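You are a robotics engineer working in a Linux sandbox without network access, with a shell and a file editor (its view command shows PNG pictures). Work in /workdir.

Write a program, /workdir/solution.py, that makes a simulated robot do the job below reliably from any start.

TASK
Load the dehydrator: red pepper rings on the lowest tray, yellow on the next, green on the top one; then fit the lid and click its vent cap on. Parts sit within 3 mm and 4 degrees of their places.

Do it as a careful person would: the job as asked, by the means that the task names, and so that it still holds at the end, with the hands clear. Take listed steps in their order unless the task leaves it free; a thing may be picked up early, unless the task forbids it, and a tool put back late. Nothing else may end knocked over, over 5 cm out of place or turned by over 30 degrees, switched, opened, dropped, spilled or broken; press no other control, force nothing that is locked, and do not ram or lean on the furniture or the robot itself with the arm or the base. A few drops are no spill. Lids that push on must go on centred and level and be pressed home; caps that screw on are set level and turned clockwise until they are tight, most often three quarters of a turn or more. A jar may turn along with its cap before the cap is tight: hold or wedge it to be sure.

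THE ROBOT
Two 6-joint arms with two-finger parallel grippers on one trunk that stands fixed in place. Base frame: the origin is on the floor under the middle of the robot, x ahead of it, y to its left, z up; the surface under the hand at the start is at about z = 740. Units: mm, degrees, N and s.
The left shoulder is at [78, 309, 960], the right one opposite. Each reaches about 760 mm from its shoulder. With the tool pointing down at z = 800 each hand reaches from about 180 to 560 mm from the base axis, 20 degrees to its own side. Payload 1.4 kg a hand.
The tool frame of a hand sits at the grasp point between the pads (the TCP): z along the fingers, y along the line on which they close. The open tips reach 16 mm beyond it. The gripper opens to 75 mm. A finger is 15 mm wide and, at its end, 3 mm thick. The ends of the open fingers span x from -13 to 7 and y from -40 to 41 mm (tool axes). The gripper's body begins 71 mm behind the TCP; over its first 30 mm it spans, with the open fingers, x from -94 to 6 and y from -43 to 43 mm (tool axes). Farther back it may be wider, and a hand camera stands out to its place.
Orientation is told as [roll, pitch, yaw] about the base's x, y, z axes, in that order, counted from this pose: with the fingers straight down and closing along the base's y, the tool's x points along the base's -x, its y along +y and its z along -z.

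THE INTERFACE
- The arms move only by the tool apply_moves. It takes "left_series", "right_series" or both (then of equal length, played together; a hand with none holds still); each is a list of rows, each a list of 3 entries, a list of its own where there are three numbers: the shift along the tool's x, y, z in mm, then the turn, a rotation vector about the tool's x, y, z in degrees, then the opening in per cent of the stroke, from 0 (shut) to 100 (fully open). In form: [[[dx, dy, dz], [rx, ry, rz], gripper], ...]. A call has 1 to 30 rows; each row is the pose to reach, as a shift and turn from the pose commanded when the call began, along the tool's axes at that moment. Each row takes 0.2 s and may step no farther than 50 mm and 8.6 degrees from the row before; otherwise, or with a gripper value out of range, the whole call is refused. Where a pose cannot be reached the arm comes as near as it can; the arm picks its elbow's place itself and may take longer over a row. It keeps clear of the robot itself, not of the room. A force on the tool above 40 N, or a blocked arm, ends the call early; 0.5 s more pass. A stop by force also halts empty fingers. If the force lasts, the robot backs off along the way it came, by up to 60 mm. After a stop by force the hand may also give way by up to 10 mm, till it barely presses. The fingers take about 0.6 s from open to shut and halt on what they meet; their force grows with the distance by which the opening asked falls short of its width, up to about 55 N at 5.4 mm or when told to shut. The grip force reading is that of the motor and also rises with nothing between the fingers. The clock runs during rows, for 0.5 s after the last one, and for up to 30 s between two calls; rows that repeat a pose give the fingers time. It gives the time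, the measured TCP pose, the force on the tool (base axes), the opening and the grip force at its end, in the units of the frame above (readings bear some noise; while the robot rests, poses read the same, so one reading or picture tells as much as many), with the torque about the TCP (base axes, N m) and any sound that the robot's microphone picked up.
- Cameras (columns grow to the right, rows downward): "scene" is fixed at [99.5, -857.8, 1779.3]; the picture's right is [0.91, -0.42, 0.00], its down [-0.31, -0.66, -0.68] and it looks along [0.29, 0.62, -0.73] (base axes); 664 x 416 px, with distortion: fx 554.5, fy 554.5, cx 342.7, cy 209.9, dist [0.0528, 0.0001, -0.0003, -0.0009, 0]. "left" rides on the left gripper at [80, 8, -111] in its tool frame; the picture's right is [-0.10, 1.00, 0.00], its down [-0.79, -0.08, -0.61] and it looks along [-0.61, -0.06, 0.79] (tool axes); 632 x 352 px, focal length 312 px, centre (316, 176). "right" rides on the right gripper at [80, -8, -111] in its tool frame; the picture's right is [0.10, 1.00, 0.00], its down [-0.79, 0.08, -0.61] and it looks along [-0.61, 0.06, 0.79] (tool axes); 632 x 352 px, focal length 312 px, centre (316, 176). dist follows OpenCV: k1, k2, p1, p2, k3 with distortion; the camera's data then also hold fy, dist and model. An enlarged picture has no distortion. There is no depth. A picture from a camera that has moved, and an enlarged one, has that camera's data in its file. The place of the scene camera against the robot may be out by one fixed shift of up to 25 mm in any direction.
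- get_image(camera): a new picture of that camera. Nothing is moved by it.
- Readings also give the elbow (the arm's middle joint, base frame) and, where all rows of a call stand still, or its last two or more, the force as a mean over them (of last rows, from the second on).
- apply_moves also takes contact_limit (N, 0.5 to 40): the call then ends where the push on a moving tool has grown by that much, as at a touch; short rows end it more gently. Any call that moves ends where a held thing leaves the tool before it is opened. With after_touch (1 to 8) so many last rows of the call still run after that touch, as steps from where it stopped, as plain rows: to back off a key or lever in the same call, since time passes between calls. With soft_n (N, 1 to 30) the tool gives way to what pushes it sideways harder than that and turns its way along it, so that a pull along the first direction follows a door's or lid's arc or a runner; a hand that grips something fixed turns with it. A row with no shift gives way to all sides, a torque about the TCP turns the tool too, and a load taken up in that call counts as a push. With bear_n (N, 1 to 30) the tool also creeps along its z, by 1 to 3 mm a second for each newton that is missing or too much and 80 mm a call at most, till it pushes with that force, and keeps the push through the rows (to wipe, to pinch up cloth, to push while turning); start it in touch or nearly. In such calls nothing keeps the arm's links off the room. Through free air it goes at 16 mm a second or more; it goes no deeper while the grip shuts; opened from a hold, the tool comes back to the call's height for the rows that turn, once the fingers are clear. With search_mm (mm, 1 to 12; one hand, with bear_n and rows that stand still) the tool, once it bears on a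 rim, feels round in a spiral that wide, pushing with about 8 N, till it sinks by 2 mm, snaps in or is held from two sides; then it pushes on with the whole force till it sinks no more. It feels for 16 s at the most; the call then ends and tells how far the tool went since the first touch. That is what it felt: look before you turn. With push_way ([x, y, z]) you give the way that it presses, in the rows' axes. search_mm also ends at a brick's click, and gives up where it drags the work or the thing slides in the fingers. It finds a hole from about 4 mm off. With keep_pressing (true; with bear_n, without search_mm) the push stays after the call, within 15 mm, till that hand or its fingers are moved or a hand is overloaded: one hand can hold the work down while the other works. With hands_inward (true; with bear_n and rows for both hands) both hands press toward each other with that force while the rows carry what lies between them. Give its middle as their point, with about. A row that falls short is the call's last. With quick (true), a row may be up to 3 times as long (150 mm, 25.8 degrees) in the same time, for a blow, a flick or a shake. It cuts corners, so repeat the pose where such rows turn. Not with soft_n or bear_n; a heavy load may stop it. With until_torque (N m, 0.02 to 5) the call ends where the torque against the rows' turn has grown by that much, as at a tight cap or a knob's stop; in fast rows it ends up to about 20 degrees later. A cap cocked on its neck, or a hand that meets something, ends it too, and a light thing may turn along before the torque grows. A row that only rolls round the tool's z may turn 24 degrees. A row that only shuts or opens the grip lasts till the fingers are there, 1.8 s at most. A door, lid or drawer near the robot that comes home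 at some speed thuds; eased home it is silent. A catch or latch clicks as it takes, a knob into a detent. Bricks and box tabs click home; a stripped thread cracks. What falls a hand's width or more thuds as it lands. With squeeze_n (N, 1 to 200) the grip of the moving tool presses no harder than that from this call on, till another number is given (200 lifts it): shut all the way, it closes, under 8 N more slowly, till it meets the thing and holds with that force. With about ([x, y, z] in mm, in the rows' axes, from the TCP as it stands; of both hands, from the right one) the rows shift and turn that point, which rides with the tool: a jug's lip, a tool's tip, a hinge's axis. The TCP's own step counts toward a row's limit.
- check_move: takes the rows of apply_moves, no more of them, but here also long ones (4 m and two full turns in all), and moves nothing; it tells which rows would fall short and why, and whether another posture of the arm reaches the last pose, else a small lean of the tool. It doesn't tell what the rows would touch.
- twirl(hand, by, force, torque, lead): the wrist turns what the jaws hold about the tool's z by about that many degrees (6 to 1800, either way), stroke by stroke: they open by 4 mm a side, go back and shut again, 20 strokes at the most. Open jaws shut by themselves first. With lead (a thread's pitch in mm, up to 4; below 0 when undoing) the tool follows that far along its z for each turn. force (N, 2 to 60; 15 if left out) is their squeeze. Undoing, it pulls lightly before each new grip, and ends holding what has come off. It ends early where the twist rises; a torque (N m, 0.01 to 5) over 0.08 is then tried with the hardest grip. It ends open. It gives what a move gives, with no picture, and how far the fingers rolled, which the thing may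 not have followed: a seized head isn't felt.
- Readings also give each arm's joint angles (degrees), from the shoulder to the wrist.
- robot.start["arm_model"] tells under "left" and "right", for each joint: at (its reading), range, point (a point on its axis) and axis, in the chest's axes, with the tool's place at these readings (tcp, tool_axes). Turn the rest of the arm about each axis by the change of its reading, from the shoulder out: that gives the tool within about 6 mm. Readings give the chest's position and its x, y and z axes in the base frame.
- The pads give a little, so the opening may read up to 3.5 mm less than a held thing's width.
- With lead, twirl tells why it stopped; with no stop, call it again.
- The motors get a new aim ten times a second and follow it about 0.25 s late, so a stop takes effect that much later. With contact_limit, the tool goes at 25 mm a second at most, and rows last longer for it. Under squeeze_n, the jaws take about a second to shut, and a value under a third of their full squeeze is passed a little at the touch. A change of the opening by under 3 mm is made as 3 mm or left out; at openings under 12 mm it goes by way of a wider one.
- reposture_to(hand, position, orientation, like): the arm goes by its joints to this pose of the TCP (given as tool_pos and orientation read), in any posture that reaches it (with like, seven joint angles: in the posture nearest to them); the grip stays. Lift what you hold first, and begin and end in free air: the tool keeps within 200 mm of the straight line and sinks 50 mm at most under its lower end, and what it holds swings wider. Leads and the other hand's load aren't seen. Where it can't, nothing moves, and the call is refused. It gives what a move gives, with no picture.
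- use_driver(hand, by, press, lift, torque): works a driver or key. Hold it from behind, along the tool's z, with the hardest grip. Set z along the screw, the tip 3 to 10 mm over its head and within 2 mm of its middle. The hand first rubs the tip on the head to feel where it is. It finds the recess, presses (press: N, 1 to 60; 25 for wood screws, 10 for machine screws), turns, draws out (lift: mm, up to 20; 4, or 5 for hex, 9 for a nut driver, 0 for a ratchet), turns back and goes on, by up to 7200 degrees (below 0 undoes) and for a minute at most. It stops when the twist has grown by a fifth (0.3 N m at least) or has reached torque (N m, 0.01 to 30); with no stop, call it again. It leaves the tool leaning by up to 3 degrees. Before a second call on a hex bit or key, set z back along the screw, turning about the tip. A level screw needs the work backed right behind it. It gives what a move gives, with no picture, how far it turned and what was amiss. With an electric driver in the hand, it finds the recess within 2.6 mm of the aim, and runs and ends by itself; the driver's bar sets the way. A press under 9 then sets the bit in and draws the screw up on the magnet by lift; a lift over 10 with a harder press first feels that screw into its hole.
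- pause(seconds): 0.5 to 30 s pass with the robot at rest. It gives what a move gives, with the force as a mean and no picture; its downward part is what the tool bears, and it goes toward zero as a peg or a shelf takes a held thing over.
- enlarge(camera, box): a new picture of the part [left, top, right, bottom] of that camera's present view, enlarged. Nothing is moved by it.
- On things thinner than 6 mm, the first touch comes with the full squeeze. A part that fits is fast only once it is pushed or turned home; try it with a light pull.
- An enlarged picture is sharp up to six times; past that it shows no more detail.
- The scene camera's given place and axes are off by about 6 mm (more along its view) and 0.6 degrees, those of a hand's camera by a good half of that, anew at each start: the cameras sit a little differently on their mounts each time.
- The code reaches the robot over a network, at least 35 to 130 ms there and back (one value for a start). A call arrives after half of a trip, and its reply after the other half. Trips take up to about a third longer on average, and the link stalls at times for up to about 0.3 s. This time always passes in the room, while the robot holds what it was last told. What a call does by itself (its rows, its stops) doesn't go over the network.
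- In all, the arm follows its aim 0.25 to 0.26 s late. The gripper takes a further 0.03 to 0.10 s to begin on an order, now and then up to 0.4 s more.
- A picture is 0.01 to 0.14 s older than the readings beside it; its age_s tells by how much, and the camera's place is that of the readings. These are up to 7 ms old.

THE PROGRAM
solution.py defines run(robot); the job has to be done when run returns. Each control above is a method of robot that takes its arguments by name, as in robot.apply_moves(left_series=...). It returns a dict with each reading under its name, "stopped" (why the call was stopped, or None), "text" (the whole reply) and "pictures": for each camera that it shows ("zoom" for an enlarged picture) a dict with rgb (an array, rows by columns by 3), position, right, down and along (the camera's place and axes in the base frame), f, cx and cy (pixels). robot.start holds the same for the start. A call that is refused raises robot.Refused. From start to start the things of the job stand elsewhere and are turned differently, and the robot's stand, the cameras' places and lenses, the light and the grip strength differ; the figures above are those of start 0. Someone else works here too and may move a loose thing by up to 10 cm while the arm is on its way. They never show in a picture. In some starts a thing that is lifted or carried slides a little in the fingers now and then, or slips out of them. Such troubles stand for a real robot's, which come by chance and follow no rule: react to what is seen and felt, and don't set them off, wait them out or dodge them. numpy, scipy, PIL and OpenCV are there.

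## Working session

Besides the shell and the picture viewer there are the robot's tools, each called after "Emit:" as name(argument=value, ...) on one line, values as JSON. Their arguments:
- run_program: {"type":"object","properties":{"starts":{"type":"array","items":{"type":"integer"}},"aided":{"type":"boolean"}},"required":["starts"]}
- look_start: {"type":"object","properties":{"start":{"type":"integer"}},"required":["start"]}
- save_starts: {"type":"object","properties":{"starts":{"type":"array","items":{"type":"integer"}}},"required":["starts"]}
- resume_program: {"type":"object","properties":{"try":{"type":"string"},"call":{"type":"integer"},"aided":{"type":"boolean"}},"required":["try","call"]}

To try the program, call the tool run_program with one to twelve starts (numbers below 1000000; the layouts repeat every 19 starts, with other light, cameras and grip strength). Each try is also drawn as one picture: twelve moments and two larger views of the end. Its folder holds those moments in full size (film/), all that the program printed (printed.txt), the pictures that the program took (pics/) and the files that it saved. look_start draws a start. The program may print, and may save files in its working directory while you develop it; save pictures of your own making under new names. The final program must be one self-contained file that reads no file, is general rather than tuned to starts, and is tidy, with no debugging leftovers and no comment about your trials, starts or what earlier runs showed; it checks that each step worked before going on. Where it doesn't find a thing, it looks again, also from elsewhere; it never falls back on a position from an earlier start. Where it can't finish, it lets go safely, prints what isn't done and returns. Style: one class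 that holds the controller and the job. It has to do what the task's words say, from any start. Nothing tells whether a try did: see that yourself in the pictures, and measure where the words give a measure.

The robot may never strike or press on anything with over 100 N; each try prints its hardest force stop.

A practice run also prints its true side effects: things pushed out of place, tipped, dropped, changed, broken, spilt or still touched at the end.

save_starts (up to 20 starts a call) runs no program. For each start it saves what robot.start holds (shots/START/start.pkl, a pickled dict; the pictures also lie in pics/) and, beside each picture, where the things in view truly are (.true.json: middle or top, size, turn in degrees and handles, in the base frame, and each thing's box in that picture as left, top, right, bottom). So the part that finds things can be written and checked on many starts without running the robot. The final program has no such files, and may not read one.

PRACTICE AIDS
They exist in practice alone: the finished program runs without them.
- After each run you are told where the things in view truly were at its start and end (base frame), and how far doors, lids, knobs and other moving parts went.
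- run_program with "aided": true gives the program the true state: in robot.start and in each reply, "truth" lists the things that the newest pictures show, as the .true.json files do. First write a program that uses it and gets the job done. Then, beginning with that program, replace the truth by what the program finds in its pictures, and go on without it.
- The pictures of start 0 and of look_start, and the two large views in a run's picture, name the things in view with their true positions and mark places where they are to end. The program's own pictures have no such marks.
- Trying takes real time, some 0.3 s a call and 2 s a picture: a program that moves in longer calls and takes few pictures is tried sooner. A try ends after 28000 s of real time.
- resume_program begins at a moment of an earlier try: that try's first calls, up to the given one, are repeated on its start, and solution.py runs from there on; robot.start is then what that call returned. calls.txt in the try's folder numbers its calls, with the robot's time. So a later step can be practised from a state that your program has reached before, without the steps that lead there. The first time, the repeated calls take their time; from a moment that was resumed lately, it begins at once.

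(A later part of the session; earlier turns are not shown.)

```bash
cd /workdir && ls && ls src dev runs && wc -l src/*.py && cat mk.sh
```

```text
__pycache__
dev
mk.sh
pics
runs
shots
solution.py
src
start0
dev:
base.py
basefits.pkl
bf2.pkl
card.py
d_0_left.png
d_0_right.png
d_18_left.png
d_18_right.png
d_5_left.png
d_5_right.png
d_b0.png
d_b1.png
d_b2.png
d_b3.png
d_b4.png
d_b5.png
d_b6.png
d_b7.png
d_l0.png
d_l1.png
d_t0.png
d_t1.png
d_t2.png
d_t3.png
dbg.py
e1.py
e2.py
e3.py
e4.py
e5.py
e6.py
err010.pkl
k1.py
k10.py
k11.py
k2.py
k3.py
k4.py
k5.py
k6.py
k7.py
k8.py
k9.py
kin.py
lay.png
lay.py
m1.png
m2.png
mont.py
off.py
p1.py
prof.py
q1.py
q10.py
q11.py
q12.py
q13.py
q14.py
q2.py
q20.py
q21.py
q22.py
q23.py
q3.py
q4.py
q5.py
q6.py
q7.py
q8.py
q9.py
rep.py
sv.py
t1.py
t2.py
t3.py
t4.py
t5.py
t6.py
vis0.py
x1.py
x2.py
x3.py
x4.py
x5.py
x6.py
x7.py
x8.py

runs:
002_start18
003_start15
004_start18
005_start18
006_start18
007_start0
007_start18
007_start5
008_start18
009_start15
010_start13
010_start2
010_start5
011_start13
011_start5
012_start0
012_start8
012_start9
013_start0
013_start4
013_start6
013_start8
014_start4
015_start4
016_start8
017_start4
018_start4
019_start4

src:
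a_head.py
b_0init.py
b_kin.py
c_see.py
c_see2.py
d_move.py
e_0plan.py
e_cal.py
e_cal2.py
f_track.py
g_grip.py
h_stack.py
i_hand.py
j_job.py
   94 src/a_head.py
   13 src/b_0init.py
   70 src/b_kin.py
  242 src/c_see.py
  123 src/c_see2.py
  124 src/d_move.py
   98 src/e_0plan.py
   42 src/e_cal.py
   29 src/e_cal2.py
   92 src/f_track.py
  117 src/g_grip.py
   91 src/h_stack.py
  150 src/i_hand.py
  102 src/j_job.py
 1387 total
#!/bin/bash
# usage: mk.sh [experiment [checkpoint file]]
cd /workdir; cat src/[a-y]_*.py > solution.py
if [ -n "$1" ]; then cat dev/dbg.py >> solution.py
  if [ -n "$2" ]; then python3 -c "
import sys,base64,pickle
b=open('$2','rb').read();print('import base64;STATE=base64.b64decode(%r)'%base64.b64encode(b));print('call',pickle.loads(b)['ncall'],file=sys.stderr)" >> solution.py; fi
  cat dev/$1.py >> solution.py
else cat src/z_*.py >> solution.py; fi
python3 -m py_compile solution.py && echo built
```

```bash
cd /workdir && cat src/a_head.py src/b_0init.py src/b_kin.py
```

```text
"""Loads a food dehydrator: three trays of pepper rings, the lid and its vent cap.

Lengths are in mm and angles in radians. A pose is a position and a rotation matrix in the robot's
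base frame; the position of a thing is the middle of its top. "True" poses and joint angles are the
readings corrected by the calibration that the program makes from its own pictures.
"""
import itertools
from types import SimpleNamespace as Record

import cv2
import numpy as np
from scipy.optimize import least_squares
from scipy.spatial.transform import Rotation

DEG = np.pi / 180
UP = np.array([0.0, 0.0, 1.0])
DOWN = np.diag([-1.0, 1.0, -1.0])

# The arms. Joints: turn, shoulder, elbow bend, wrist pitch, wrist side tilt, roll.
SHOULDER_OUT, SHOULDER_Z, UPPER_ARM, FOREARM, WRIST_LINK = 20.0, 960.0, 264.0, 252.24, 74.0
WRIST_TO_TCP = np.array([44.0, 0.0, 166.3])
JOINT_LOW = np.array([-140, -85, 8, -250, -85, -116]) * DEG
JOINT_HIGH = np.array([140, 115, 158, -80, 85, 116]) * DEG
LEAST_BEND = 17 * DEG
BACKLASH, CREEP = np.array([0.11, 0.04, 0.02, 0.03, 0.04, 0.1]) * DEG, 0.9 * DEG
FRICTION_BAND = np.array([[-0.4, -1.3, -1.0, -0.75, -0.65, -0.8], [0.4, 1.75, 1.1, 0.85, 0.65, 0.85]]) * DEG
JERK = np.array([0.07, 0.15, 0.2, 0.13, 0.08, 0.09]) * DEG
PLATFORM_X, PLATFORM_Z = 165.0, 850.0
STROKE = 75.0
FINGERTIP = np.array([6.0, STROKE / 2, 16.0])
# What calibration finds: joint offsets, the camera's shift and turn and three sags.
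ERROR_SPREAD = np.r_[[2.5 * DEG] * 6, [4.0] * 3, [0.35 * DEG] * 3, [0.8 * DEG] * 3]

# The things.
TABLE_Z, BOARD_Z, CARD_HALF_WIDTH = 740.0, 750.0, 225.0
COLOURS = ('red', 'yellow', 'green')
COUNT = dict(base=1, tray=3, red=4, yellow=4, green=4, lid=1, cap=1)
NAMES = dict(tray='tray', lid='lid', cap='vent cap', **{colour: colour + ' pepper ring' for colour in COLOURS})
HEIGHT = dict(base=62.0, tray=34.0, red=16.0, yellow=16.0, green=16.0, lid=39.0, cap=18.0)
RADIUS = dict(base=106.0, tray=100.0, red=28.0, yellow=28.0, green=28.0, lid=100.0, cap=22.0)
SYMMETRY = dict(base=90 * DEG, tray=10 * DEG, red=90 * DEG, yellow=90 * DEG, green=90 * DEG, lid=10 * DEG, cap=45 * DEG)
LOOSE = ('tray', *COLOURS, 'lid', 'cap')
# How each kind is held: the opening to take it with, how deep the fingertips reach below its top,
# the squeeze in N and the most that the fingers may lean when it is put in its place.
RING_GRIP = Record(opening=72.0, depth=12.5, squeeze=6, most_tilt=35 * DEG, step=15 * DEG)
GRIPS = dict(red=RING_GRIP, yellow=RING_GRIP, green=RING_GRIP,
             tray=Record(opening=56.0, depth=26.0, squeeze=30, most_tilt=30 * DEG, step=10 * DEG),
             lid=Record(opening=56.0, depth=16.0, squeeze=30, most_tilt=25 * DEG, step=10 * DEG),
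             cap=Record(opening=62.0, depth=14.0, squeeze=25, most_tilt=15 * DEG, step=15 * DEG))
WIDTH = dict(tray=34.0, red=53.0, yellow=53.0, green=53.0, lid=34.0, cap=43.0)
TILTS = np.arange(-10, 56, 5) * DEG
HOVER = 40.0
LEAST_VOTES = dict(tray=0.3, lid=0.4)
LEAST_MATCH = dict(base=0.6, tray=0.6, red=0.45, yellow=0.45, green=0.45, lid=0.55, cap=0.6)
GRID_DEPTH, RING_PLACE = 30.1, 55.0
# How high the top of a part stands over the top of the one that it is fitted to, and how deep it goes in.
RISE, ENGAGE = dict(tray=26.5, lid=31.0, cap=8.0), dict(tray=7.5, lid=8.0, cap=10.0)
# Where a fingertip stands to drag a thing: so far from its middle, so deep under its top.
DRAGS = dict(red=(0, 9), yellow=(0, 9), green=(0, 9), tray=(68, 14), lid=(70, 29))
HANDY = 11.0
# The label on the base's front: depths under the rim on it and on the wall beside it, and half its width.
LABEL_DEPTHS, LABEL_HALF_ANGLE = ((-22, -32, -42), (-13, -52)), 30 * DEG

# A pepper ring's outer and inner edge as (radius at the four notches, bulge of the lobes).
RING_EDGES = ((24.3, 3.3), (19.55, 2.9))

# Circular edges as (radius, height, side): side is +1 where the bright side is the outer one.
RIM = [(100.1, 0, -1), (96.85, 0, 1)]
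CIRCLES = dict(
    base=RIM + [(12 + 9 * k + 4 * j, -8.8, 2 * j - 1) for k in range(9) for j in (0, 1)],
    tray=RIM + [(17.1, -7.7, -1), (12.85, -7.7, 1)]
    + [(27 + 10.5 * k + 1.13 * j, -GRID_DEPTH, -j) for k in range(6) for j in (-1, 1)],
    lid=[(17.2, 0, -1), (12.9, 0, 1), (100, -29, -1)],
    cap=[(21.0, 0, 0)])

# The room that things take, as hollow cylinders (inner radius, outer radius, top).
SOLIDS = dict(tray=[(92, 100, 0), (0, 17.2, -7.7), (0, 100, -GRID_DEPTH)], lid=[(0, 17.3, 0), (0, 100, -29)])

# Views for calibration as (distance, turn, tilt, side tilt), and patches of the table to search.
CALIBRATION_VIEWS = dict(
    left=[(350, 0, 0, 0), (330, 50, 10, 0), (340, 25, 25, 0), (260, 0, -10, 0), (340, -25, 25, 0), (330, -50, 10, 0),
          (260, 0, 5, 20), (260, 0, 5, -20), (300, 0, 30, 0)],
    right=[(400, 0, 10, 0), (420, 25, 15, 0), (480, 0, 30, 0), (420, -25, 15, 0), (350, 0, 20, 0), (450, 0, 20, 15),
           (450, 0, 20, -15), (400, 0, 40, 0)])
PATCHES = np.array([(x, y, BOARD_Z) for y in (620, 300, 0, -280) for x in (300, 480, 660)])


class Trouble(Exception):
    """A step that cannot be done."""


class DehydratorJob:
    """The controller of both arms, and the job."""

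    def __init__(self, robot):
        self.robot = robot
        self.left, self.right = self.arms = [
            Record(name=name, axis=np.array([60.0, y, 0.0]), q=None, command=None, grip=STROKE, held=None, sights=[],
                   slack=np.zeros(6), band=FRICTION_BAND.copy(), errors=0 * ERROR_SPREAD, tips=None, shift=np.zeros(3), white=np.ones(3, 'f4'))
            for name, y in (('left', 300.0), ('right', -300.0))]
        self.read(robot.start)
        for arm in self.arms:
            arm.camera = self.lens(arm, robot.start['pictures'][arm.name])
        self.outlines = {kind: self.outline(kind) for kind in COUNT}
        self.things, self.stack = [], []
        self.base = self.board = self.card_foot = None

    # ---------------------------------------------------------------- geometry

    @staticmethod
    def turn(axis, angle):
        """Rotation matrices about a coordinate axis (0, 1 or 2), for any array of angles."""
        angle = np.asarray(angle, float)
        i, j = (axis + 1) % 3, (axis + 2) % 3
        rot = np.zeros(angle.shape + (3, 3))
        rot[..., axis, axis] = 1
        rot[..., i, i] = rot[..., j, j] = np.cos(angle)
        rot[..., j, i] = np.sin(angle)
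        rot[..., i, j] = -np.sin(angle)
        return rot

    @staticmethod
    def matrix(vector):
        return Rotation.from_rotvec(vector).as_matrix()

    @staticmethod
    def vector(rot):
        return Rotation.from_matrix(rot).as_rotvec()

    @staticmethod
    def wrap(angle, period=2 * np.pi):
        return (angle + period / 2) % period - period / 2

    @staticmethod
    def gap(a, b):
        """Distance in plan view."""
        return np.linalg.norm(np.asarray(a)[..., :2] - np.asarray(b)[..., :2], axis=-1)

    @staticmethod
    def heading(vector):
        return np.arctan2(vector[..., 1], vector[..., 0])

    @staticmethod
    def lean(rot):
        return np.arccos(np.clip(rot[2, 2], -1, 1))

    def level(self, rot):
        """The rotation that is left when the lean is taken out."""
        return self.turn(2, np.arctan2(rot[1, 0] - rot[0, 1], rot[0, 0] + rot[1, 1]))

    def tool_axes(self, heading, tilt):
        """The fingers point down, leaning by tilt toward heading, and close across it."""
        return self.turn(2, heading) @ self.turn(1, -np.asarray(tilt)) @ DOWN

    def forward(self, arm, q):
        """Tool poses for joint angles."""
        fore, pitch = q[..., 1] + q[..., 2], q[..., 1:4].sum(-1)
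        out = SHOULDER_OUT + UPPER_ARM * np.sin(q[..., 1]) + FOREARM * np.sin(fore) - WRIST_LINK * np.sin(pitch)
        z = SHOULDER_Z + UPPER_ARM * np.cos(q[..., 1]) + FOREARM * np.cos(fore) - WRIST_LINK * np.cos(pitch)
        wrist = arm.axis + np.stack([out * np.cos(q[..., 0]), out * np.sin(q[..., 0]), z], -1)
        rot = self.turn(2, q[..., 0]) @ self.turn(1, pitch) @ self.turn(0, q[..., 4]) @ self.turn(2, q[..., 5]) @ DOWN
        return wrist + rot @ WRIST_TO_TCP, rot

    def inverse(self, arm, pos, rot, least_bend=0.0):
        """Joint angles for tool poses; a pose out of reach gets the least bend of the elbow."""
        wrist = pos - rot @ WRIST_TO_TCP - arm.axis
        turn = self.heading(wrist)
        m = self.turn(2, -turn) @ rot @ DOWN
        pitch = np.arctan2(m[..., 0, 2], m[..., 2, 2])
        out = np.hypot(wrist[..., 0], wrist[..., 1]) + WRIST_LINK * np.sin(pitch) - SHOULDER_OUT
        up = wrist[..., 2] + WRIST_LINK * np.cos(pitch) - SHOULDER_Z
        bend = np.arccos(np.clip((out ** 2 + up ** 2 - UPPER_ARM ** 2 - FOREARM ** 2) / (2 * UPPER_ARM * FOREARM),
                                 -1, np.cos(least_bend)))
        shoulder = np.arctan2(out, up) - np.arctan2(FOREARM * np.sin(bend), UPPER_ARM + FOREARM * np.cos(bend))
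        side, roll = -np.arcsin(np.clip(m[..., 1, 2], -1, 1)), np.arctan2(m[..., 1, 0], m[..., 1, 1])
        return np.stack([turn, shoulder, bend, pitch - shoulder - bend, side, roll], -1)
```

```bash
cd /workdir && cat src/c_see.py src/c_see2.py
```

```text
    # ---------------------------------------------------------------- pictures

    def look(self, arm, at=None, radius=0.0):
        """A picture of the hand's camera, enlarged about a point if one is given."""
        box = None if at is None else self.zoom_box(arm, at, radius)
        reply = self.robot.enlarge(camera=arm.name, box=box) if box else self.robot.get_image(camera=arm.name)
        self.read(reply)
        return self.view_of(arm, reply['pictures']['zoom' if box else arm.name])

    def zoom_box(self, arm, at, radius):
        view = self.place_camera(Record(arm=arm, q=arm.q, slack=arm.slack, **vars(arm.camera)))
        height, width = arm.camera.shape
        around = np.linspace(0, 2 * np.pi, 16)
        pixels = self.project(view, at + radius * np.c_[np.cos(around), np.sin(around), 0 * around])
        size = np.array([width, height]) * max(1 / 6, (np.ptp(pixels, axis=0) / (width, height)).max())
        if size[0] > 0.85 * width:
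            return None
        corner = np.clip((pixels.min(0) + pixels.max(0) - size) / 2, 0, (width, height) - size)
        return [int(v) for v in (*corner, *(corner + size))]

    def lens(self, arm, picture):
        """A camera's data, with its place told in the tool's frame."""
        pos, rot = self.forward(arm, arm.q)
        left, _, right = np.linalg.svd(np.array([picture['right'], picture['down'], picture['along']]).T)
        return Record(mount=rot.T @ (picture['position'] + arm.shift - pos), axes=rot.T @ left @ right, f=picture['f'],
                      centre=np.array([picture['cx'], picture['cy']]) - 0.5, shape=picture['rgb'].shape[:2])

    def view_of(self, arm, picture):
        view = Record(arm=arm, q=arm.q, slack=arm.slack, opening=arm.opening, **vars(self.lens(arm, picture)))
        view.rgb = cv2.GaussianBlur(picture['rgb'].astype('f4'), (0, 0), 0.7) * arm.white
        view.grey = view.rgb.mean(2)
        self.place_camera(view)
        view.free = np.ones(view.shape, 'f4')
        for part in self.gripper_parts(view.opening, 2.0 if arm.sights else 6.0):
            cv2.fillConvexPoly(view.free, cv2.convexHull(self.project(view, view.tcp + part @ view.tool.T).astype('i4')), 0)
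        return view

    def place_camera(self, view, errors=None):
        """Gives the view the true poses of its tool and camera."""
        errors = view.arm.errors if errors is None else errors
        view.tcp, view.tool = self.forward(view.arm, view.q + self.bias(errors, view.q) - BACKLASH * view.slack)
        view.pos = view.tcp + view.tool @ (view.mount + errors[6:9])
        view.rot = view.tool @ self.matrix(errors[9:12]) @ view.axes
        return view

    @staticmethod
    def gripper_parts(opening, margin):
        """Corner points, in the tool's frame, of convex pieces that cover the gripper."""
        half = opening / 2
        parts = [[(x, y, z) for x in (-94, 6 + margin) for y in (-half - 30, half + 30) for z in (margin - 71, -100)]]
        cuts = [(16 + margin, -6, 3), (-10, -22, 6), (-35, -48, 17), (-68, -94, 35)]
        for side, upper in itertools.product((-1, 1), range(3)):
            parts.append([(x, side * y, z) for z, back, thick in cuts[upper:upper + 2]
                          for x in (back - margin, 6 + margin) for y in (half - margin, half + thick + margin)])
        return [np.array(part, float) for part in parts]

    @staticmethod
    def project(view, points):
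        local = (points - view.pos) @ view.rot
        return local[..., :2] / np.maximum(local[..., 2:], 5) * view.f + view.centre

    @staticmethod
    def sample(image, pixels):
        grid = pixels.reshape(-1, pixels.shape[-2], 2).astype('f4')
        return cv2.remap(image, grid, None, cv2.INTER_LINEAR).reshape(pixels.shape[:-1] + image.shape[2:])

    def plan_view(self, view, image, centre, half, step):
        """The picture as seen from above at the height of centre, and which of its cells are in sight."""
        line = np.arange(-half, half + step / 2, step)
        cells = centre + np.stack([*np.meshgrid(line, line), np.zeros((len(line),) * 2)], -1)
        pixels = np.clip(self.project(view, cells), -99, 9999)
        return self.sample(image, pixels), self.sample(view.free, pixels) > 0.99, cells

    # ---------------------------------------------------------------- fitting outlines to pictures

    def outline(self, kind):
        """Edge points of a thing as rows of position, outward normal and bright side (0: either)."""
        rows = []
        if kind in COLOURS:
            angle = np.arange(2.5, 360, 5) * DEG
            for notch, bulge in RING_EDGES:
                radius, rise = notch + bulge * abs(np.sin(2 * angle)), 2 * bulge * np.cos(2 * angle) * np.sign(np.sin(2 * angle))
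                facing = angle - np.arctan2(rise, radius)
                rows.append(np.c_[radius * np.cos(angle), radius * np.sin(angle), 0 * angle,
                                  np.cos(facing), np.sin(facing), 0 * angle, 0 * angle])
        for radius, z, side in CIRCLES.get(kind, ()):
            angle = np.linspace(0, 2 * np.pi, int(np.clip(1.5 * radius, 40, 120)), endpoint=False)
            normal = np.c_[np.cos(angle), np.sin(angle), 0 * angle]
            rows.append(np.c_[radius * normal + z * UP, normal, side + 0 * angle])
        if kind == 'cap':
            slot = np.array([(x, y, 0, 0, y, 0, 0) for x in (7.5, 11, 14.5) for y in (-1, 1)], float)
            rows += [np.c_[slot[:, :3] @ rot, slot[:, 3:6] @ rot, slot[:, 6]] for rot in self.turn(2, np.arange(8) * 45 * DEG)]
        return np.vstack(rows)

    def in_sight(self, view, thing, points):
        """Which edge points are not behind the thing's own wall or hub."""
        eye = (view.pos - thing.pos) @ thing.rot
        seen = np.ones(len(points), bool)
        if thing.kind in ('base', 'tray'):
            at_rim = points[:, :2] - points[:, 2:3] / (eye[2] - points[:, 2:3]) * (eye[:2] - points[:, :2])
            seen &= (np.hypot(*at_rim.T) < 95) | (points[:, 2] > -1)
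        if thing.kind == 'tray':
            for z in (-8, -16, -24):
                at_hub = points[:, :2] + (z - points[:, 2:3]) / (eye[2] - points[:, 2:3]) * (eye[:2] - points[:, :2])
                seen &= (np.hypot(*at_hub.T) > 19) | (points[:, 2] > -9)
        return points[seen]

    def slope(self, view, pixels, across, side):
        """How strongly the picture changes across an edge, in the sense that the edge should have."""
        if side.any():
            return (self.sample(view.grey, pixels + 0.6 * across) - self.sample(view.grey, pixels - 0.6 * across)) * side
        ahead, behind = self.sample(view.rgb, pixels + 0.6 * across), self.sample(view.rgb, pixels - 0.6 * across)
        change = ahead - behind
        return 180 * np.linalg.norm(change - 0.65 * change.mean(-1, keepdims=True), axis=-1) / ((ahead + behind).mean(-1) + 50)

    def edge_frame(self, view, pos, rot, points):
        """Pixels of edge points, unit vectors across the edges, and pixels per mm along these."""
        place = pos[..., None, :] + points[:, :3] @ np.swapaxes(rot, -1, -2)
        normal = points[:, 3:6] @ np.swapaxes(rot, -1, -2)
        pixels = self.project(view, place)
        across = (self.project(view, place + np.cross(normal, rot[..., None, :, 2])) - pixels)[..., ::-1] * (1, -1)
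        across /= np.linalg.norm(across, axis=-1, keepdims=True) + 1e-9
        scale = ((self.project(view, place + normal) - pixels) * across).sum(-1)
        return pixels, across * np.sign(scale)[..., None], abs(scale)

    def find_edges(self, view, thing, points, reach):
        """The best edge within reach (mm) of each point; tells which were in view and which were found."""
        pixels, across, scale = self.edge_frame(view, thing.pos, thing.rot, points)
        window = np.maximum(reach * scale, 1.5)[:, None]
        steps = np.linspace(-1, 1, 2 * int(np.clip(2 * window.max(), 4, 30)) + 1) * (window + 0.5)
        line = np.clip(pixels[:, None] + steps[..., None] * across[:, None], -99, 9999)
        slope = self.slope(view, line, across[:, None], points[:, 6:])
        seen = self.sample(view.free, line).min(1) > 0.99
        best = np.clip((slope * np.exp(-0.5 * (steps / window) ** 2)).argmax(1), 1, steps.shape[1] - 2)
        row = np.arange(len(points))
        before, peak, after = (slope[row, best + k] for k in (-1, 0, 1))
        curve = np.minimum(before - 2 * peak + after, -1e-6)
        shift = steps[row, best] + np.clip(0.5 * (before - after) / curve, -1, 1) * (steps[:, 1] - steps[:, 0])
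        return pixels + shift[:, None] * across, across, seen, seen & (peak > 1.5) & (curve < -1e-5)

    def best_pose(self, view, thing, shifts, turns, within=np.inf):
        """The thing moved by that shift and turn (of two equally long lists) which meets the most edges."""
        points = self.in_sight(view, thing, self.outlines[thing.kind])
        points = points[np.hypot(points[:, 0], points[:, 1]) < within]
        points = points[::1 + len(points) // 250]
        pos, rot = thing.pos + shifts, self.matrix(turns) @ thing.rot
        pixels, across, _ = self.edge_frame(view, pos, rot, points)
        pixels = np.clip(pixels, -99, 9999)
        best = (np.tanh(self.slope(view, pixels, across, points[:, 6]) / 20) * self.sample(view.free, pixels)).sum(1).argmax()
        return Record(kind=thing.kind, pos=pos[best], rot=rot[best])

    def fit(self, view, start, reaches, prior=None, spread=(30, 10 * DEG)):
        """Fits a thing's outline to the picture, keeping its height and lean near the prior's by spread.

        The result tells the share of the edge points in view that fit, and the share in view."""
        prior = prior or start
        thing = Record(kind=start.kind, pos=start.pos, rot=start.rot, match=0.0, shown=0.0)
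        stiffness = np.diag(1 / np.array([50, 50, spread[0], spread[1], spread[1], 1 if start.kind in COLOURS + ('cap',) else 1e-3]) ** 2)
        for reach in reaches:
            points = self.in_sight(view, thing, self.outlines[thing.kind])
            found, across, seen, good = self.find_edges(view, thing, points, reach)
            if good.sum() < 15:
                thing.match = 0.0
                return thing
            found, across, local = found[good], across[good], points[good, :3]
            pixel = max(1.0, view.f / view.arm.camera.f) ** 0.5
            for _ in range(4):
                lever = local @ thing.rot.T
                pixels = self.project(view, thing.pos + lever)
                miss = ((pixels - found) * across).sum(1)
                moves = np.stack([((self.project(view, thing.pos + lever + 0.1 * axis) - pixels) * across).sum(1) * 10
                                  for axis in np.eye(3)], 1)
                moves = np.c_[moves, np.cross(lever, moves)]
                noise = max(1.5 * np.median(abs(miss)), 0.3 * pixel)
                weight = min(1.0, 30 / len(miss)) / (noise ** 2 + miss ** 2)
                offset = np.r_[thing.pos - prior.pos, self.vector(thing.rot @ prior.rot.T)]
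                step = -np.linalg.solve(moves.T @ (moves * weight[:, None]) + stiffness,
                                        moves.T @ (weight * miss) + stiffness @ offset)
                thing.pos, thing.rot = thing.pos + step[:3], self.matrix(step[3:]) @ thing.rot
            thing.match, thing.shown = (abs(miss) < 0.7 * pixel).sum() / seen.sum(), seen.mean()
        return thing

    @staticmethod
    def peaks(score, count, apart):
        score = score.copy()
        for _ in range(count):
            row, column = np.unravel_index(score.argmax(), score.shape)
            yield row, column, score[row, column]
            cv2.circle(score, (int(column), int(row)), int(apart), -1e9, -1)

    def round_centres(self, view, centre, half, inner, outer, count):
        """Places about which the edges between two radii run in circles."""
        step = 1.0 if outer < 30 else 1.5
        plan, seen, cells = self.plan_view(view, view.grey, centre, half + outer, step)
        plan = np.log(cv2.GaussianBlur(plan, (0, 0), 0.7) + 25)
        edge = cv2.Sobel(plan, -1, 1, 0) + 1j * cv2.Sobel(plan, -1, 0, 1)
        edge = edge ** 2 / (abs(edge) ** 2 + 0.04) * cv2.erode(seen.astype('u1'), np.ones((5, 5)))
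        line = np.arange(-int(outer / step), int(outer / step) + 1) * step
        ray = line[None] + 1j * line[:, None]
        kernel = ray ** 2 / (abs(ray) + 0.1) ** 3 * (abs(ray) >= inner) * (abs(ray) <= outer)
        score = cv2.filter2D(edge.real, -1, kernel.real) + cv2.filter2D(edge.imag, -1, kernel.imag)
        score[self.gap(cells, centre) > half] = -1e9
        return [cells[row, column] for row, column, _ in self.peaks(score, count, 2 * outer / 3 / step)]

    def follow_circles(self, view, middle):
        """Refines the middle and lean of the base's deck so that the edges on it run in circles."""
        rows, columns = np.nonzero(cv2.erode(view.free, np.ones((5, 5))))
        slope = np.stack([cv2.Scharr(view.grey, -1, *order)[rows, columns] for order in ((1, 0), (0, 1))], 1)
        pixels, strength = np.c_[columns, rows] - view.centre, np.linalg.norm(slope, axis=1) + 1e-6
        rays = np.c_[pixels, np.full(len(rows), view.f)] @ view.rot.T
        planes = np.c_[slope, -(slope * pixels).sum(1) / view.f] @ view.rot.T

        def spokes(x, chosen):
            centre, normal = middle + (x[0], x[1], 0), self.matrix([x[2], x[3], 0])[:, 2]
            depth = (centre - view.pos) @ normal / np.minimum(rays[chosen] @ normal, -1e-3)
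            return view.pos + rays[chosen] * depth[:, None] - centre, np.cross(planes[chosen], normal)

        def misses(x, chosen):
            spoke, tangent = spokes(x, chosen)
            return (spoke * tangent).sum(1) / np.linalg.norm(spoke, axis=1) / np.linalg.norm(tangent, axis=1)

        x, strong = np.zeros(4), np.flatnonzero(strength > 100)
        for tolerance in (0.3, 0.1, 0.04):
            near = strong[abs(np.linalg.norm(spokes(x, strong)[0], axis=1) - 48) < 36]
            if len(near) < 200:
                break
            near = near[strength[near] > np.median(strength[near])]
            x = least_squares(misses, x, args=(near[::1 + len(near) // 800],), loss='cauchy', f_scale=tolerance,
                              bounds=([-60, -60, -0.25, -0.25], [60, 60, 0.25, 0.25]), x_scale=[1, 1, 0.01, 0.01], max_nfev=15).x
        return middle + (x[0], x[1], 0), self.matrix([x[2], x[3], 0])

    def find_base(self, view, centre, half):
        """The base by the rings on its deck; works with a camera that is not yet calibrated."""
        for middle in self.round_centres(view, centre - 8.8 * UP, half, 24, 84, 3):
            middle, rot = self.follow_circles(view, middle)
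            shifts = (middle - view.pos) * np.linspace(-0.2, 0.2, 61)[:, None]
            guess = self.best_pose(view, Record(kind='base', pos=middle + 8.8 * rot[:, 2], rot=rot), shifts, 0 * shifts)
            base = self.fit(view, guess, (3, 3, 2, 1.5))
            if base.match > 0.75 and base.shown > 0.4:
                return base
        return None


    # ---------------------------------------------------------------- finding things

    def locate(self, view, thing, reach, spread=(30, 10 * DEG), turns=(0.0,)):
        """Fits the thing within reach (mm) of where it is thought to be, trying the given turns about its axis."""
        step = max(1.0, 0.9 * np.linalg.norm(thing.pos - view.pos) / view.arm.camera.f)
        line = np.arange(-(reach // step), reach // step + 1) * step
        grid = np.array([cell for cell in itertools.product(line, line, turns) if np.hypot(*cell[:2]) <= reach + step / 2])
        guess = self.best_pose(view, thing, grid * (1, 1, 0), np.outer(grid[:, 2], thing.rot[:, 2]))
        return self.fit(view, guess, (2.5, 1.5, 1.2, 1), thing, spread)

    def spots(self, view, image, centre, half, inside, outside, least):
        """Places where the image is higher between the radii inside than in nearly all parts of the band outside."""
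        step = inside[1] / 12
        plan, seen, cells = self.plan_view(view, image, centre, half + outside[1], step)
        line = np.arange(-int(outside[1] / step), int(outside[1] / step) + 1) * step
        ray = line[None] + 1j * line[:, None]

        def means(band):
            for sector in range(6):
                kernel = (abs(ray) >= band[0]) & (abs(ray) <= band[1]) & (np.angle(ray) // (60 * DEG) % 6 == sector)
                total, share = (cv2.filter2D(part.astype('f4'), -1, kernel / kernel.sum()) for part in (plan * seen, seen))
                yield np.where(share > 0.3, total / np.maximum(share, 0.3), np.nan)

        within, around = np.sort(list(means(inside)), axis=0), -np.sort(-np.array(list(means(outside))), axis=0)
        score = np.nan_to_num(within[:5].mean(0) - around[1:5].mean(0)) * (self.gap(cells, centre) < half)
        return [cells[row, column] for row, column, value in self.peaks(score, 14, 1.5 * inside[1] / step) if value > least]

    def circle_votes(self, view, kind, centre, half, least):
        """Places at the height of centre where the picture has the edges of this kind of thing."""
        step, outline, image = 1.5, self.outlines[kind], np.log(view.grey + 15)
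        levels, score = np.unique(outline[:, 2]), 0
        for z in levels:
            plan, seen, cells = self.plan_view(view, image, centre + z * UP, half + 100, step)
            edge = np.array([cv2.Sobel(plan, -1, *order) for order in ((1, 0), (0, 1))]) * cv2.erode(seen.astype('u1'), np.ones((3, 3)))
            edge /= np.hypot(*edge) + 0.5
            points = outline[outline[:, 2] == z]
            for axis in (0, 1):
                kernel = np.zeros((141, 141), 'f4')
                np.add.at(kernel, tuple(70 + np.round(points[:, 1::-1] / step).astype(int).T), points[:, 3 + axis] * points[:, 6])
                score += cv2.filter2D(edge[axis], -1, kernel / len(points) / len(levels), borderType=cv2.BORDER_CONSTANT)
        score *= self.gap(cells, centre) < half
        return [np.r_[cells[row, column, :2], centre[2]] for row, column, value in self.peaks(score, 4, 100 / step) if value > least]

    @staticmethod
    def tints(view):
        """How much each pixel looks like a pepper, like something grey and like the cutting board (0 to 1)."""
        red, green, blue = np.log(view.rgb + 6).transpose(2, 0, 1)
        pepper = np.max([(red - green - 0.55) / 0.4, (green - blue - 0.65) / 0.5, (green - np.maximum(red, blue)) / 0.12], 0)
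        grey = np.exp(-(np.maximum(red - blue, 0) / 0.3) ** 2)
        return Record(pepper=np.clip(pepper, 0, 1), grey=grey, board=np.clip((2 * green - red - blue) / 0.12, 0, 1))

    def ring_colour(self, view, ring):
        outer, inner = self.outlines[ring.kind][:144, :3].reshape(2, -1, 3)
        pixels = self.project(view, ring.pos + (outer + inner) / 2 @ ring.rot.T)
        colours = self.sample(view.rgb, pixels)[self.sample(view.free, pixels) > 0.99] + 2
        colours = np.maximum(colours - colours[:, 2:] / 2, 1)
        return COLOURS[np.searchsorted((0.45, 1.0), np.median(colours[:, 1] / colours[:, 0]))]

    def find_ring(self, view, middle):
        """The ring whose wall is seen about that point; it may lean on the board's edge or on something else."""
        found, turns = [], np.arange(-45, 45, 10) * DEG
        near = np.linalg.norm(middle - view.pos) < 300
        for lean in [0 * UP, *self.turn(2, np.arange(6) * 60 * DEG)[:, 0] * 17 * DEG]:
            ring = Record(kind='red', pos=middle + 8 * self.matrix(lean)[:, 2], rot=self.matrix(lean))
            found.append(self.locate(view, ring, 7, (8, 8 * DEG) if near else (1, DEG), turns))
            if found[0].match > 0.75 or not near:
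                break
        return max(found, key=lambda ring: ring.match - 0.2 * self.lean(ring.rot))

    def is_print(self, view, tints, middle):
        """A ring with white all around it that lies in no tray is one of the card's drawings."""
        pixels = self.project(view, middle + 0.42 * self.outlines['base'][:120, :3])
        around = self.sample(tints.grey, pixels)[self.sample(view.free, pixels) > 0.99]
        return (around > 0.6).sum() > 0.6 * len(around) and all(
            self.gap(thing.pos, middle) > 95 for thing in self.things if thing.kind in ('base', 'tray', 'lid'))

    def turn_to_spokes(self, view, tray):
        """Gives a tray the turn of its 36 spokes."""
        angle = np.arange(360) * DEG
        points = np.vstack([np.c_[radius * np.cos(angle), radius * np.sin(angle), np.full(360, -GRID_DEPTH), angle] for radius in (53, 64, 74)])
        points = self.in_sight(view, tray, points)
        pixels = self.project(view, tray.pos + points[:, :3] @ tray.rot.T)
        seen = self.sample(view.free, pixels) > 0.99
        light = np.log(self.sample(view.grey, pixels)[seen] + 10)
        tray.rot = tray.rot @ self.turn(2, np.angle((light - light.mean()) @ np.exp(36j * points[seen, 3])) / 36)

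    def front_of_base(self, views):
        """The heading of the dark label on the base's wall."""
        angle, total, count = np.arange(720) * DEG / 2, 0, 1e-6
        ring = RADIUS['base'] * np.c_[np.cos(angle), np.sin(angle), 0 * angle]
        for view, middle in views:
            label, wall = (self.project(view, middle + ring + np.array(depths)[:, None, None] * UP) for depths in LABEL_DEPTHS)
            eye = view.pos - middle - ring
            facing = np.maximum((eye * ring).sum(1) / np.linalg.norm(eye, axis=1) / RADIUS['base'] - 0.25, 0)
            weight = facing * (self.sample(view.free, np.vstack([label, wall])).min(0) > 0.99)
            dark = 1 - self.sample(view.grey, label).mean(0) / (self.sample(view.grey, wall).mean(0) + 1)
            total, count = total + weight * (np.clip(dark / 0.4, 0, 1) - 0.5), count + weight
        box = abs(self.wrap(angle[:, None] - angle)) < LABEL_HALF_ANGLE
        return angle[(box @ (total / (count + 0.02))).argmax()]

    def on_floor(self, view, point, height):
        """The point moved along the line of sight to that height over what it stands on."""
        return point + (point - view.pos) * (self.floor(point) + height - point[2]) / (point[2] - view.pos[2])

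    def discover(self, view, centre, half, kinds):
        """All things of these kinds that the picture shows within half of centre, a point of the floor."""
        found, tints = [], self.tints(view)
        if set(kinds) & set(COLOURS):
            for middle in self.spots(view, tints.pepper, centre + 10 * UP, half, (18, 28), (37, 44), 0.25):
                if not self.is_print(view, tints, middle):
                    ring = self.find_ring(view, middle - 2 * UP if centre[2] > BOARD_Z else self.on_floor(view, middle, 8))
                    ring.kind = ring.shown > 0.3 and self.ring_colour(view, ring)
                    found.append(ring)
        if 'cap' in kinds:
            for middle in self.spots(view, tints.grey, centre + 12 * UP, half, (0, 18), (32, 40), 0.3):
                cap = Record(kind='cap', pos=self.on_floor(view, middle, 13) + 5 * UP, rot=np.eye(3))
                found.append(self.locate(view, cap, 8, (3, 2 * DEG), np.arange(0, 45, 7.5) * DEG))
        for kind in {'tray', 'lid'} & set(kinds):
            for top in self.circle_votes(view, kind, centre + HEIGHT[kind] * UP, half, LEAST_VOTES[kind]):
                found.append(self.locate(view, Record(kind=kind, pos=self.on_floor(view, top, HEIGHT[kind]), rot=np.eye(3)), 5, (8, 3 * DEG)))
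        return [thing for thing in found if thing.kind in kinds and thing.match > LEAST_MATCH[thing.kind] and thing.shown > 0.5]
```

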